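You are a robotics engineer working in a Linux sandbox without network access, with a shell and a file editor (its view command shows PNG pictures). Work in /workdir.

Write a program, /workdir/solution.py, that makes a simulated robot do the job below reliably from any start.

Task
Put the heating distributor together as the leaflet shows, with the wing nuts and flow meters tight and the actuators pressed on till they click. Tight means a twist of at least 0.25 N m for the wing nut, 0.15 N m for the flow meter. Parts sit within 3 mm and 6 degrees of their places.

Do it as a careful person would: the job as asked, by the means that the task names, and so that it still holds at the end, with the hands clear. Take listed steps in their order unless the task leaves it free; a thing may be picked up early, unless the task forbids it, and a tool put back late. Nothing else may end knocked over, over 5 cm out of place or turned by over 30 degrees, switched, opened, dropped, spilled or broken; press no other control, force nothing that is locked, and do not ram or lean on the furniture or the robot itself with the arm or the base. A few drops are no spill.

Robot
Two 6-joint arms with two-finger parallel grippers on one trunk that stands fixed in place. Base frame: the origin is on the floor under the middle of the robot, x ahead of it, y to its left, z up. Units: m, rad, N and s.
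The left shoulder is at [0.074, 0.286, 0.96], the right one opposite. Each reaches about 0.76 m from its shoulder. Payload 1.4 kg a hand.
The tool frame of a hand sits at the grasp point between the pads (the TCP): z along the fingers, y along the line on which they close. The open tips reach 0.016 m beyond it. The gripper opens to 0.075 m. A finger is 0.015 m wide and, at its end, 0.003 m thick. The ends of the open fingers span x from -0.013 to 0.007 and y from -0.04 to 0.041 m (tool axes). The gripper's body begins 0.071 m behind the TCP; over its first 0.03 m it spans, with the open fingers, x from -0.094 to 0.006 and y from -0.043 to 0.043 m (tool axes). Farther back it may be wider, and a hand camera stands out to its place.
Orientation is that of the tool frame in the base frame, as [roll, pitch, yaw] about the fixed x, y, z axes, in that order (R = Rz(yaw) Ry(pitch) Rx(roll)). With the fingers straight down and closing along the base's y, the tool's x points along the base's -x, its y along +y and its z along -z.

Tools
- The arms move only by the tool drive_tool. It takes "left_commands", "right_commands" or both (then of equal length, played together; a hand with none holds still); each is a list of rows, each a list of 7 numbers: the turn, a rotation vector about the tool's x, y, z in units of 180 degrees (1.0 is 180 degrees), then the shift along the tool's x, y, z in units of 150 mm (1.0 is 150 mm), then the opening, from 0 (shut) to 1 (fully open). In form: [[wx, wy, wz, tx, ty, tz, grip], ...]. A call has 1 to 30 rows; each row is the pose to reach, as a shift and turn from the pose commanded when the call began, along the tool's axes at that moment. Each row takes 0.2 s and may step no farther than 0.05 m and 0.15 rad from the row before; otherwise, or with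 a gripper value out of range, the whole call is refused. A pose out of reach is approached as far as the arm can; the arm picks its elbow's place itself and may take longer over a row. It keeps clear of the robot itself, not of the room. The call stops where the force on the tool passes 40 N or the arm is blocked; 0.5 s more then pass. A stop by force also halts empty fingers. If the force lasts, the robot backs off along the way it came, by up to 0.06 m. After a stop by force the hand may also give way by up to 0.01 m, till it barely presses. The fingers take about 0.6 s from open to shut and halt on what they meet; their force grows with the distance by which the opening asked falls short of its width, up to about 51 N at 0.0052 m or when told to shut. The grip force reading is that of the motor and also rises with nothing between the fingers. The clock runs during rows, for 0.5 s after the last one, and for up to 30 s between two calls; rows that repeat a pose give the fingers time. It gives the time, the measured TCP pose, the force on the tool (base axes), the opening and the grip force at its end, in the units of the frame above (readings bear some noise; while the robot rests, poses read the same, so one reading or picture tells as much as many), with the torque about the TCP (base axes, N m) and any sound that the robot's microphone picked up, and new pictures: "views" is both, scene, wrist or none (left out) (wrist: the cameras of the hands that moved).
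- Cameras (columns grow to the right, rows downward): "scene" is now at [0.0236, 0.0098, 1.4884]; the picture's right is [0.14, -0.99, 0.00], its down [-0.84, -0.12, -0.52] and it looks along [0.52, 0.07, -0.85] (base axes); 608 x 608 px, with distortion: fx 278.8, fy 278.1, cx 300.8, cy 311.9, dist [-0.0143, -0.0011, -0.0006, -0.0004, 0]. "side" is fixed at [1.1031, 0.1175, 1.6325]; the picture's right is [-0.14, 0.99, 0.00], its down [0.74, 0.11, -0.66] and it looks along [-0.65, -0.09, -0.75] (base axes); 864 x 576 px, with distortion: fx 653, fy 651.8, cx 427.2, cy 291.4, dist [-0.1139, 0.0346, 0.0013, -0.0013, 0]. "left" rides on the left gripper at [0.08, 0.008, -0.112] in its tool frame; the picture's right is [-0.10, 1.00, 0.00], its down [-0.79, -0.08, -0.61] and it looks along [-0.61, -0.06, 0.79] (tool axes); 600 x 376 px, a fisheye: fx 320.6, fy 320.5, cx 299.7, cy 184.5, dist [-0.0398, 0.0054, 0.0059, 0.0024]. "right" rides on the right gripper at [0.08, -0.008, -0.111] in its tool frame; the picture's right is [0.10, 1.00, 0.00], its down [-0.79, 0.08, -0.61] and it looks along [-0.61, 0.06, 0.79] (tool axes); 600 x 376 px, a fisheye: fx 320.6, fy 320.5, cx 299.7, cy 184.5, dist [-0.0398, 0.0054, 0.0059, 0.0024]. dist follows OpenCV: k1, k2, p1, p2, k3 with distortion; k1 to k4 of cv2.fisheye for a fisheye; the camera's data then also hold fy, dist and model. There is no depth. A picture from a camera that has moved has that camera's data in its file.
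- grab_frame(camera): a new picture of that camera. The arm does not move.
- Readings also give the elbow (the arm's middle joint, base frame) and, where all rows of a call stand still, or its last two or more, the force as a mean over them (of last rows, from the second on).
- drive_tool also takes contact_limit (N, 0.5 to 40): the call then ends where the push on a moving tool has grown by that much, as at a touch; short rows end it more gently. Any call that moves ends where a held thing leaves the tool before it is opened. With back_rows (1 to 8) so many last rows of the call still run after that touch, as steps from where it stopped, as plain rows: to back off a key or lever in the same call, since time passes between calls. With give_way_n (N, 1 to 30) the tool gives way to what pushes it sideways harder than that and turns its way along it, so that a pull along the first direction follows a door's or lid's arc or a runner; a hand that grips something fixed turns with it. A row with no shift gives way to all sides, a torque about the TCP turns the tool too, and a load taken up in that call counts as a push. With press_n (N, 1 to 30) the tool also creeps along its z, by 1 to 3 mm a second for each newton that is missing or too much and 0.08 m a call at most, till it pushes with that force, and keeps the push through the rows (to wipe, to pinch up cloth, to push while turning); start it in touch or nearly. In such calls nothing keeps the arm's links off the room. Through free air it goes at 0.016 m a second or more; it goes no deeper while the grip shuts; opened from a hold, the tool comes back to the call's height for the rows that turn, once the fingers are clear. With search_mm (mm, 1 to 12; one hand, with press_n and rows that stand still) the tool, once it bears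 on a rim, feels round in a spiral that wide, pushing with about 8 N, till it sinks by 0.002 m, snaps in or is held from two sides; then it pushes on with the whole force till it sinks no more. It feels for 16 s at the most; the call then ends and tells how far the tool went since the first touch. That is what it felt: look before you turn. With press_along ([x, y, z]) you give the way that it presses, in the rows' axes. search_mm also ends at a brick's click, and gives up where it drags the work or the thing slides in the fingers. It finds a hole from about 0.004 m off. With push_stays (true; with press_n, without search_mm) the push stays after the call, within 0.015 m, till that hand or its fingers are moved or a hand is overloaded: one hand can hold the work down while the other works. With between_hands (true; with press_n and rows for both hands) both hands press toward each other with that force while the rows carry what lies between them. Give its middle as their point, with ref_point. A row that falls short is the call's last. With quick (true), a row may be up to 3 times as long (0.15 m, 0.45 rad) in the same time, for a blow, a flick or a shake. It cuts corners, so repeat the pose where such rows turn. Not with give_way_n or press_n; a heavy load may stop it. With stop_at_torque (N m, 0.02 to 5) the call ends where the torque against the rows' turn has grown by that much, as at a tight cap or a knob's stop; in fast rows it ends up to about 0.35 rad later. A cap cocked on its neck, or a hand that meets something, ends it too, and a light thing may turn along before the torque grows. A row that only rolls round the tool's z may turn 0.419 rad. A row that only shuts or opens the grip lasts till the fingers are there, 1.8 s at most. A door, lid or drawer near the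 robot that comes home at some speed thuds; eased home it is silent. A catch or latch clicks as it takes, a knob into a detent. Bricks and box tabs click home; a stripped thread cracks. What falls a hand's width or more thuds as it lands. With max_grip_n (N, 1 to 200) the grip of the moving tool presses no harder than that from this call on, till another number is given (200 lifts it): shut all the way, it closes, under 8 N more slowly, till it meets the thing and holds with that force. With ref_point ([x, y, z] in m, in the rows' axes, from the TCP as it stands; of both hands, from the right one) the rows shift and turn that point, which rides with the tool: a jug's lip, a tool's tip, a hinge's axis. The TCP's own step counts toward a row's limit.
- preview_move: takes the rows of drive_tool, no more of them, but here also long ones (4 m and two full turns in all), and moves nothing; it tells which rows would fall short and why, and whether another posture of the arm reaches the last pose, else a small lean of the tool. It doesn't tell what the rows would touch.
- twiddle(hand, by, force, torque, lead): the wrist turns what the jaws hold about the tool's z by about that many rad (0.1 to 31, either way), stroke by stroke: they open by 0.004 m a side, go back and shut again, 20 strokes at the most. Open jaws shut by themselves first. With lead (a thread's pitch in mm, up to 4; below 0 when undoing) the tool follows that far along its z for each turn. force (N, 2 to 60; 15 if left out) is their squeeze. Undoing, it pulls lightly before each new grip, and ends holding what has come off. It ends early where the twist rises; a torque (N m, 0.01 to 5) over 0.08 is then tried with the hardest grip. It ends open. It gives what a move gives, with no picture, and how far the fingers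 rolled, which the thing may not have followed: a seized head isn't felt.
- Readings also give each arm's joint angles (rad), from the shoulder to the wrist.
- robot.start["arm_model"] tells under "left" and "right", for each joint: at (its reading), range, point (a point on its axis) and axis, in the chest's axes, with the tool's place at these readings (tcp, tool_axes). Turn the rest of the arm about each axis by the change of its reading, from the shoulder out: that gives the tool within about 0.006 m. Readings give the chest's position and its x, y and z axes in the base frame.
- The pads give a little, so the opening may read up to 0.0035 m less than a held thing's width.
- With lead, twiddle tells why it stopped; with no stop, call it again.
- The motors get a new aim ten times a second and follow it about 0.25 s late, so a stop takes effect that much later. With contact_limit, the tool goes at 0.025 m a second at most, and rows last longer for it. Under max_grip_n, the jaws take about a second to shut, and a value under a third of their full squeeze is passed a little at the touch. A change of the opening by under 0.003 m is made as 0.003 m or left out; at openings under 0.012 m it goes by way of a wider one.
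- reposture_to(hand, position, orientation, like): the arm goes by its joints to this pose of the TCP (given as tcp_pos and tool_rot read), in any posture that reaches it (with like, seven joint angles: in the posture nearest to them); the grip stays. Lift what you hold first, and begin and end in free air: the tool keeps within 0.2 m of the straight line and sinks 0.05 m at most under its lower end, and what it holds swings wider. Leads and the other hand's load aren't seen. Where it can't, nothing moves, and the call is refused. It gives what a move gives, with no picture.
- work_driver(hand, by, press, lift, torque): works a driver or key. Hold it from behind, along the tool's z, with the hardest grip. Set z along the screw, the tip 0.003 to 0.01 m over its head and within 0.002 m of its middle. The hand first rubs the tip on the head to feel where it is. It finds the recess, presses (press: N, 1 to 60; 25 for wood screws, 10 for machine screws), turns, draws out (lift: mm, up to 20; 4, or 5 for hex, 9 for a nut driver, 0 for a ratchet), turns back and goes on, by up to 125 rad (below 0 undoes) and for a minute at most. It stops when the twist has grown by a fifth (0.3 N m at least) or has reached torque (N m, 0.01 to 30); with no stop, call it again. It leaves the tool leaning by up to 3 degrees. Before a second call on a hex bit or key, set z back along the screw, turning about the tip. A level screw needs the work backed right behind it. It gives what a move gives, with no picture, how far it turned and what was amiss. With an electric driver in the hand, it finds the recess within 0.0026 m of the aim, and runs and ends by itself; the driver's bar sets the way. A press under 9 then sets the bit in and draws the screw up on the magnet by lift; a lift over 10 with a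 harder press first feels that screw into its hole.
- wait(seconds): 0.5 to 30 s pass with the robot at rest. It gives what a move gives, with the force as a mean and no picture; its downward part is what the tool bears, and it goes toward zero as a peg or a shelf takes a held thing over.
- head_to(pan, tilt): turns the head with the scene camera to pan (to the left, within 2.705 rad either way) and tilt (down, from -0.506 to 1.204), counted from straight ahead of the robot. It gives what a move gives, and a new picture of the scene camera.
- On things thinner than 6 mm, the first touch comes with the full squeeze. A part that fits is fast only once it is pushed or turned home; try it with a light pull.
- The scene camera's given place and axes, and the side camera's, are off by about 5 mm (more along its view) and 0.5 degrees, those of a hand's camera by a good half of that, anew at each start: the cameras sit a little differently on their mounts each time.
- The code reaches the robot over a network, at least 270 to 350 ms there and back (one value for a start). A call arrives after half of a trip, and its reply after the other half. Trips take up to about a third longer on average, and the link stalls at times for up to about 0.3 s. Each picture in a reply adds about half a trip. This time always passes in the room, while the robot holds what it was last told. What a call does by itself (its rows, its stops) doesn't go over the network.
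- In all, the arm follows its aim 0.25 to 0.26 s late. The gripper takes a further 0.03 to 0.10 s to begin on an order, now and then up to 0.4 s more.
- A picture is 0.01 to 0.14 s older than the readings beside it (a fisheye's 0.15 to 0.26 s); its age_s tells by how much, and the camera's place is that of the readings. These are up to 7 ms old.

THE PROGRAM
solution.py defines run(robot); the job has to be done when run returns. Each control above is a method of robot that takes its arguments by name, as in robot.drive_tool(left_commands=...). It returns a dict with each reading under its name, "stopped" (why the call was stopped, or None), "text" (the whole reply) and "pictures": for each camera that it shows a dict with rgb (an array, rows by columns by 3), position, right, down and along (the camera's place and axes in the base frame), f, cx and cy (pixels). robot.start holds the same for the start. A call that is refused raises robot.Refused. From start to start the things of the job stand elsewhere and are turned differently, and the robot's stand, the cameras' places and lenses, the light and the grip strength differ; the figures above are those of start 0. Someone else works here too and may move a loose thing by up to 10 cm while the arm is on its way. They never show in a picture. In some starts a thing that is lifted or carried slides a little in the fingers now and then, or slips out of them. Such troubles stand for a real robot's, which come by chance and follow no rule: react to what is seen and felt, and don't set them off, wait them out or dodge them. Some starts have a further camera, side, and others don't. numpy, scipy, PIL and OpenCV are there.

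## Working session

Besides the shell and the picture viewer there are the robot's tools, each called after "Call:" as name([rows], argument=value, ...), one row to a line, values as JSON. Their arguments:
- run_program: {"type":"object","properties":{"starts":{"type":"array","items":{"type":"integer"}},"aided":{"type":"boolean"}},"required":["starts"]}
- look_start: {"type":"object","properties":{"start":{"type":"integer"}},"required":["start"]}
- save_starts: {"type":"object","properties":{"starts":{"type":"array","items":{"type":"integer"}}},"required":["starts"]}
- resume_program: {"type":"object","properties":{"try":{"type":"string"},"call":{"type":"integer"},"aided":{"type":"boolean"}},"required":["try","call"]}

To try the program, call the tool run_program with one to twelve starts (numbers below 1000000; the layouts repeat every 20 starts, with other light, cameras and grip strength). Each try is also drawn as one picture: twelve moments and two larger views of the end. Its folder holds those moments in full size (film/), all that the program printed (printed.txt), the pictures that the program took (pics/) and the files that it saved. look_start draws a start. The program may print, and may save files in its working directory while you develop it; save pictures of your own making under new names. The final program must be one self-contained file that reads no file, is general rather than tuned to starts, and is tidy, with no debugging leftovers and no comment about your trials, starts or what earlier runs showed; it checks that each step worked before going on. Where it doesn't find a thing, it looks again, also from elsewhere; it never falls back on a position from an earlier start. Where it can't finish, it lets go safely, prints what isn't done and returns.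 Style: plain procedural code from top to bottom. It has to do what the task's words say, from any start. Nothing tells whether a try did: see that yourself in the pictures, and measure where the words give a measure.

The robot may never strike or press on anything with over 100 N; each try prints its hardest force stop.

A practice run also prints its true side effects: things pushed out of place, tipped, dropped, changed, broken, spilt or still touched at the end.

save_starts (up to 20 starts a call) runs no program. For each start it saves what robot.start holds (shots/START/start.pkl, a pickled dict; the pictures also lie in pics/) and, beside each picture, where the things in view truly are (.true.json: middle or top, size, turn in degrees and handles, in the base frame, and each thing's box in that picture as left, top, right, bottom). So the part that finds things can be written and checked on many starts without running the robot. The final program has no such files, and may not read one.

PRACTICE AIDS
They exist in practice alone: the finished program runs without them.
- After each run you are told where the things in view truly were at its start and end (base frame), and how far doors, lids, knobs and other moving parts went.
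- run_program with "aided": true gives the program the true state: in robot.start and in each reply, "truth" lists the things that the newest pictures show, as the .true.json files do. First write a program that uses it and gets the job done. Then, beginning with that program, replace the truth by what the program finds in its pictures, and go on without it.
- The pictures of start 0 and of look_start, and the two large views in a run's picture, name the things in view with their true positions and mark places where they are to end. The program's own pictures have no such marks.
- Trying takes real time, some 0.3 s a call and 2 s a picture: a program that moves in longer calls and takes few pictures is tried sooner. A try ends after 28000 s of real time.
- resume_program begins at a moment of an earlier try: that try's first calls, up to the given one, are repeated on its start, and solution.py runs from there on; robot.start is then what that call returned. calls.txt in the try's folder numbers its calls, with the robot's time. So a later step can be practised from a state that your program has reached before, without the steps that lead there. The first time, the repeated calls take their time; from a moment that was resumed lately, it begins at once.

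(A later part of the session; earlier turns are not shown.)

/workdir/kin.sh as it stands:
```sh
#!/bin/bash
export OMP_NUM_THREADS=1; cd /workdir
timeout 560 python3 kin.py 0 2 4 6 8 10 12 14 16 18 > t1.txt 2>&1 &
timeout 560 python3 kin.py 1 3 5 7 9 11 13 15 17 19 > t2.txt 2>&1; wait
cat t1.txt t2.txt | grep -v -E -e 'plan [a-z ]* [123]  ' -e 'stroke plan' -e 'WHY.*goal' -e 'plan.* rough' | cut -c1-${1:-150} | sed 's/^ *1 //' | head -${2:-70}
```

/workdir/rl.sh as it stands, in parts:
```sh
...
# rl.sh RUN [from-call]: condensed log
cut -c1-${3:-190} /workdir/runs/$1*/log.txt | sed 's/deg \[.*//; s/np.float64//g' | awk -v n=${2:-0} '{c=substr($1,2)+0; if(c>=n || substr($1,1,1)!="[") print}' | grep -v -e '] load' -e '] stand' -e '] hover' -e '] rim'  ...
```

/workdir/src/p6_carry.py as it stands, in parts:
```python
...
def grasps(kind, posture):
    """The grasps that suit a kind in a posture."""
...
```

Call:
run_program(starts=[13,3,14,0], aided=true)

```text
start 13: the program ran to its end; ended at 1601 s after 615 calls; force stops 0; side effects: none; picture: runs/042_start13/film.png
truly, at the start (base frame, m): distributor stand middle [0.513, 0.208, 0.793], turned -86.0 degrees; red flow bar middle [0.561, 0.444, 0.788], turned -10.0 degrees; blue return bar middle [0.575, 0.531, 0.788], turned -10.0 degrees; clamp strap middle [0.361, 0.302, 0.747], turned 8.0 degrees; clamp strap middle [0.371, 0.128, 0.747], turned -6.0 degrees; wing nut middle [0.346, -0.008, 0.748], turned 133.0 degrees; wing nut middle [0.288, -0.12, 0.748], turned 139.0 degrees; flow meter middle [0.602, -0.189, 0.753], turned -52.0 degrees; valve actuator middle [0.471, -0.303, 0.76], turned 84.0 degrees; flow meter middle [0.277, 0.101, 0.753], turned 142.0 degrees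; valve actuator middle [0.569, 0.002, 0.76], turned 1.0 degrees; flow meter middle [0.572, -0.261, 0.753], turned 148.0 degrees; valve actuator middle [0.466, 0.021, 0.76], turned -3.0 degrees; thumb screw middle [0.35, -0.395, 0.762], turned -90.0 degrees; thumb screw middle [0.35, -0.437, 0.762], turned -90.0 degrees; thumb screw middle [0.35, -0.479, 0.762], turned -90.0 degrees
truly, at the end (base frame, m): distributor stand middle [0.513, 0.208, 0.793], turned -86.0 degrees; red flow bar middle [0.567, 0.23, 0.804], turned -86.0 degrees; blue return bar middle [0.457, 0.221, 0.804], turned -86.0 degrees; clamp strap middle [0.505, 0.313, 0.822], turned -86.0 degrees; clamp strap middle [0.52, 0.104, 0.823], turned 94.0 degrees; wing nut middle [0.506, 0.313, 0.841], turned -149.0 degrees; wing nut middle [0.546, 0.383, 0.747], turned 25.0 degrees; flow meter middle [0.602, -0.189, 0.753], turned -52.0 degrees; valve actuator middle [0.471, -0.303, 0.76], turned 84.0 degrees; flow meter middle [0.277, 0.101, 0.753], turned 142.0 degrees; valve actuator middle [0.569, 0.002, 0.76], turned 1.0 degrees; flow meter middle [0.572, -0.261, 0.753], turned 148.0 degrees; valve actuator middle [0.546, -0.099, 0.76], turned 60.0 degrees; thumb screw middle [0.35, -0.521, 0.762], turned -90.0 degrees; thumb screw middle [0.35, -0.479, 0.762], turned -90.0 degrees; thumb screw middle [0.35, -0.437, 0.762], turned -90.0 degrees
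Stopped: there is no way to take the nut
Not done: 1 of 2 nut parts
Not done: 3 of 3 meter parts
Not done: 3 of 3 actuator parts

start 3: the program ran to its end; ended at 2591 s after 1049 calls; force stops 0; side effects: none; picture: runs/042_start3/film.png
truly, at the start (base frame, m): distributor stand middle [0.501, 0.206, 0.793], turned -95.0 degrees; red flow bar middle [0.504, 0.489, 0.788], turned -6.0 degrees; blue return bar middle [0.512, 0.576, 0.788], turned -6.0 degrees; clamp strap middle [0.311, 0.328, 0.747], turned 0.0 degrees; clamp strap middle [0.318, 0.123, 0.747], turned 14.0 degrees; wing nut middle [0.361, -0.117, 0.748], turned 90.0 degrees; wing nut middle [0.309, -0.204, 0.748], turned -174.0 degrees; flow meter middle [0.62, 0.01, 0.753], turned -172.0 degrees; valve actuator middle [0.7, -0.149, 0.76], turned -124.0 degrees; flow meter middle [0.61, -0.121, 0.753], turned -19.0 degrees; valve actuator middle [0.52, -0.232, 0.76], turned -53.0 degrees; flow meter middle [0.333, -0.007, 0.753], turned 63.0 degrees; valve actuator middle [0.426, -0.228, 0.76], turned 126.0 degrees; thumb screw middle [0.35, -0.429, 0.762], turned -90.0 degrees; thumb screw middle [0.35, -0.471, 0.762], turned -90.0 degrees; thumb screw middle [0.35, -0.387, 0.762], turned -90.0 degrees
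truly, at the end (base frame, m): distributor stand middle [0.501, 0.206, 0.793], turned -95.0 degrees; red flow bar middle [0.558, 0.219, 0.804], turned -95.0 degrees; blue return bar middle [0.448, 0.229, 0.804], turned -95.0 degrees; clamp strap middle [0.51, 0.31, 0.822], turned -95.0 degrees; clamp strap middle [0.492, 0.102, 0.822], turned 84.0 degrees; wing nut middle [0.492, 0.101, 0.841], turned -3.0 degrees; wing nut middle [0.511, 0.311, 0.841], turned 173.0 degrees; flow meter middle [0.551, 0.152, 0.857], turned -113.0 degrees; valve actuator middle [0.442, 0.162, 0.85], turned -116.0 degrees; flow meter middle [0.556, 0.202, 0.857], turned 179.0 degrees; valve actuator middle [0.447, 0.212, 0.85], turned -100.0 degrees; flow meter middle [0.561, 0.252, 0.857], turned -114.0 degrees; valve actuator middle [0.451, 0.262, 0.85], turned -97.0 degrees; thumb screw middle [0.35, -0.471, 0.762], turned -90.0 degrees; blanking plug middle [0.35, -0.527, 0.748], turned -90.0 degrees; cable entry plate middle [0.325, -0.655, 0.753], turned -90.0 degrees

start 14: the program ran to its end; ended at 2860 s after 1218 calls; force stops 0; side effects: none; picture: runs/042_start14/film.png
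truly, at the start (base frame, m): distributor stand middle [0.519, 0.189, 0.793], turned -87.0 degrees; red flow bar middle [0.461, 0.383, 0.788], turned 0.0 degrees; blue return bar middle [0.461, 0.553, 0.778], turned 177.0 degrees; clamp strap middle [0.286, -0.012, 0.747], turned 1.0 degrees; clamp strap middle [0.328, 0.061, 0.747], turned 1.0 degrees; wing nut middle [0.338, -0.245, 0.748], turned -126.0 degrees; wing nut middle [0.313, -0.159, 0.748], turned 3.0 degrees; flow meter middle [0.414, -0.014, 0.753], turned 95.0 degrees; valve actuator middle [0.537, -0.105, 0.76], turned -22.0 degrees; flow meter middle [0.513, -0.025, 0.753], turned 43.0 degrees; valve actuator middle [0.665, -0.075, 0.76], turned 74.0 degrees; flow meter middle [0.587, -0.251, 0.753], turned -59.0 degrees; valve actuator middle [0.513, -0.19, 0.76], turned 108.0 degrees; thumb screw middle [0.35, -0.479, 0.762], turned -90.0 degrees; thumb screw middle [0.35, -0.437, 0.762], turned -90.0 degrees; thumb screw middle [0.35, -0.521, 0.762], turned -90.0 degrees
truly, at the end (base frame, m): distributor stand middle [0.519, 0.189, 0.793], turned -87.0 degrees; red flow bar middle [0.573, 0.208, 0.804], turned -87.0 degrees; blue return bar middle [0.463, 0.203, 0.804], turned -87.0 degrees; clamp strap middle [0.525, 0.084, 0.822], turned 93.0 degrees; clamp strap middle [0.514, 0.293, 0.822], turned 92.0 degrees; wing nut middle [0.513, 0.294, 0.841], turned -131.0 degrees; wing nut middle [0.524, 0.084, 0.841], turned 61.0 degrees; flow meter middle [0.577, 0.141, 0.857], turned 135.0 degrees; valve actuator middle [0.467, 0.136, 0.85], turned -132.0 degrees; flow meter middle [0.574, 0.191, 0.857], turned -131.0 degrees; valve actuator middle [0.464, 0.186, 0.85], turned -1.0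 degrees; flow meter middle [0.571, 0.241, 0.857], turned 119.0 degrees; valve actuator middle [0.461, 0.236, 0.85], turned 119.0 degrees; thumb screw middle [0.35, -0.521, 0.762], turned -90.0 degrees; thumb screw middle [0.35, -0.479, 0.762], turned -90.0 degrees; thumb screw middle [0.35, -0.437, 0.762], turned -90.0 degrees

start 0: the program ran to its end; ended at 3548 s after 1614 calls; force stops 0; side effects: none; picture: runs/042_start0/film.png
truly, at the start (base frame, m): distributor stand middle [0.54, 0.06, 0.793], turned -90.0 degrees; red flow bar middle [0.467, 0.347, 0.788], turned -16.0 degrees; blue return bar middle [0.49, 0.432, 0.788], turned -16.0 degrees; clamp strap middle [0.463, 0.238, 0.747], turned 89.0 degrees; clamp strap middle [0.398, 0.023, 0.747], turned 5.0 degrees; wing nut middle [0.347, 0.095, 0.748], turned -109.0 degrees; wing nut middle [0.361, -0.138, 0.748], turned 151.0 degrees; flow meter middle [0.573, -0.131, 0.753], turned -30.0 degrees; valve actuator middle [0.661, -0.176, 0.76], turned 120.0 degrees; flow meter middle [0.349, -0.281, 0.753], turned 47.0 degrees; valve actuator middle [0.559, -0.384, 0.76], turned -74.0 degrees; flow meter middle [0.435, -0.116, 0.753], turned 13.0 degrees; valve actuator middle [0.743, -0.305, 0.76], turned 66.0 degrees; thumb screw middle [0.4, -0.495, 0.762], turned -90.0 degrees; thumb screw middle [0.4, -0.537, 0.762], turned -90.0 degrees; thumb screw middle [0.4, -0.579, 0.762], turned -90.0 degrees
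truly, at the end (base frame, m): distributor stand middle [0.539, 0.059, 0.793], turned -90.0 degrees; red flow bar middle [0.595, 0.076, 0.804], turned -91.0 degrees; blue return bar middle [0.485, 0.078, 0.804], turned -90.0 degrees; clamp strap middle [0.541, 0.164, 0.822], turned 91.0 degrees; clamp strap middle [0.539, -0.045, 0.822], turned -91.0 degrees; wing nut middle [0.539, -0.046, 0.841], turned 47.0 degrees; wing nut middle [0.54, 0.164, 0.841], turned 91.0 degrees; flow meter middle [0.594, 0.009, 0.857], turned -169.0 degrees; valve actuator middle [0.484, 0.011, 0.85], turned -128.0 degrees; flow meter middle [0.594, 0.059, 0.857], turned -155.0 degrees; valve actuator middle [0.485, 0.111, 0.85], turned 156.0 degrees; flow meter middle [0.595, 0.109, 0.857], turned -166.0 degrees; valve actuator middle [0.485, 0.061, 0.85], turned 82.0 degrees; thumb screw middle [0.4, -0.537, 0.762], turned -90.0 degrees; thumb screw middle [0.4, -0.579, 0.762], turned -90.0 degrees; thumb screw middle [0.4, -0.495, 0.762], turned -90.0 degrees
```

```bash
cd /workdir; cp -r src src_c9a
for s in 13 3 14 0; do echo "== $s"; grep -E "SETBACK|DONE|>>" runs/042_start$s/log.txt | sed 's/np.float64//g; s/\] DONE \([a-z ]*\) .*/] \1/' | cut -c1-110 | tr '\n' ' ' | fold -w 4000; echo; done
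```

```text
== 13
[103 t280] red bar [128 t329] blue bar [131 t343] SETBACK the strap is not where it was [158 t400] strap [212 t492] strap [222 t515] SETBACK the nut is not where it was [268 t623]    >> drive_tool {} stopped in row 30 (left hand): the held thing left the tool; the commanded pose [288 t673] SETBACK the nut does not come tight [457 t1100] nut [488 t1209] SETBACK the nut is not where it was [533 t1333]    >> drive_tool {} stopped in row 4 (left hand): the held thing left the tool; the commanded pose [534 t1336] SETBACK the nut slipped from the fingers [541 t1360] SETBACK the nut is not where it was [569 t1442] SETBACK the nut is not where it was [576 t1466] SETBACK the nut is not where it was [583 t1489] SETBACK the nut is not where it was [590 t1515] SETBACK the nut is not where it was [604 t1552]    >> drive_tool {} stopped in row 7 (left hand): the held thing left the tool; the commanded pose [605 t1555] SETBACK the nut slipped from the fingers [614 t1584] SETBACK there is no way to take the nut [614 t1584] SETBACK there is no way to take the nut [614 t1584] SETBACK there is no way to take the nut [614 t1584] SETBACK there is no way to take the nut 
== 3
[114 t289] red bar [137 t336] blue bar [166 t393] strap [190 t439] strap [356 t858] nut [551 t1333] nut [645 t1588] meter [747 t1851] meter [862 t2151] meter [920 t2292]    >> drive_tool {} None | heard: snap [922 t2298] actuator [977 t2419]    >> drive_tool {} None | heard: snap [979 t2425] actuator [1045 t2577]    >> drive_tool {} None | heard: snap [1047 t2582] actuator 
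== 14
[80 t240] SETBACK the actuator is not where it was [139 t355] red bar [165 t407] blue bar [178 t433]    >> drive_tool {} stopped in row 8 (left hand): the held thing left the tool; the commanded pose  [179 t438] SETBACK the strap slipped from the fingers [206 t486] strap [230 t530] strap [417 t981] nut [496 t1136]    >> drive_tool {} stopped in row 7 (left hand): the held thing left the tool; the commanded pose [587 t1386]    >> drive_tool {'max_grip_n': 25} stopped in row 3 (left hand): the held thing left the tool; th [589 t1390]    >> drive_tool {} stopped in row 6 (left hand): the held thing left the tool; the commanded pose [601 t1410] nut [722 t1698] meter [846 t2002] meter [981 t2330] meter [1041 t2478]    >> drive_tool {} None | heard: snap [1043 t2484] actuator [1079 t2551]    >> drive_tool {} None | heard: snap [1081 t2557] actuator [1118 t2635]    >> drive_tool {} stopped in row 8 (right hand): the held thing left the tool; the commanded po [1119 t2639] SETBACK the actuator slipped from the fingers [1132 t2667] SETBACK the actuator is not where it was [1140 t2687] SETBACK the actuator is not where it was [1214 t2846]    >> drive_tool {} None | heard: snap [1216 t2852] actuator 
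== 0
[144 t350] red bar [172 t402] blue bar [207 t464] strap [478 t880] SETBACK the strap does not go into its seat [549 t996] strap [553 t1015] SETBACK the nut is not where it was [571 t1071] SETBACK the nut is not where it was [588 t1120] SETBACK the nut is not where it was [604 t1158] SETBACK the nut is not where it was [675 t1324]    >> drive_tool {} stopped in row 7 (left hand): the held thing left the tool; the commanded pose [678 t1328]    >> drive_tool {} stopped in row 9 (left hand): the held thing left the tool; the commanded pose [780 t1616] nut [920 t1928]    >> drive_tool {'max_grip_n': 25} stopped in row 1 (right hand): the held thing left the tool; t [953 t2015]    >> drive_tool {'max_grip_n': 25} stopped in row 1 (right hand): the held thing left the tool; t [985 t2096] nut [1113 t2407] meter [1245 t2724] meter [1385 t3048] meter [1423 t3137]    >> drive_tool {} None | heard: snap [1425 t3143] actuator [1495 t3294]    >> drive_tool {} None | heard: snap [1497 t3301] actuator [1512 t3335]    >> drive_tool {} stopped in row 8 (right hand): the held thing left the tool; the commanded po [1513 t3339] SETBACK the actuator slipped from the fingers [1609 t3532]    >> drive_tool {} None | heard: snap [1611 t3538] actuator 
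```

```bash
cd /workdir && ls && wc -l src/*.py
```

```text
b1.pkl
b1.py
b2.py
b3.py
build.py
bundle.py
c1.py
c2.py
c3.py
c4.py
c5.pkl
c5.py
c6.py
c7.pkl
c7.py
c8.pkl
c8.py
cal.pkl
cam0.py
d1.py
d2.pkl
d2.py
d3.py
d3_0.pkl
d3_1.pkl
ds.pkl
ds.py
dump.py
e1.py
e2.py
e3.py
exp.py
g1.py
g2.py
g3.py
g4.py
g5.py
g6.py
g7.py
g8.py
g9.py
h1.py
h1_0.pkl
h1_1.pkl
h2.py
h3.py
h4.py
h5.py
h6.py
id1.py
id2.py
id3.py
k.py
k1.py
kd.py
kin.py
kin.sh
lg.sh
lib0.py
log.txt
n1.py
n2.py
off.py
pan.py
pics
pl.py
q1.py
rl.sh
runs
sheet.py
shots
solution.py
src
src_c7
src_c9a
start0
sub.py
sv.py
t.py
t1.py
t1.txt
t2.txt
v
vis0.py
z1.py
z2.py
    83 src/dev.py
   337 src/p1_base.py
   162 src/p2_shapes.py
   191 src/p3_vision.py
    81 src/p3b_match.py
   209 src/p3c_find.py
   156 src/p4_plan.py
   145 src/p5_calib.py
   231 src/p6_carry.py
   305 src/p7_skills.py
   133 src/p8_screw.py
   180 src/p9_job.py
  2213 total
```

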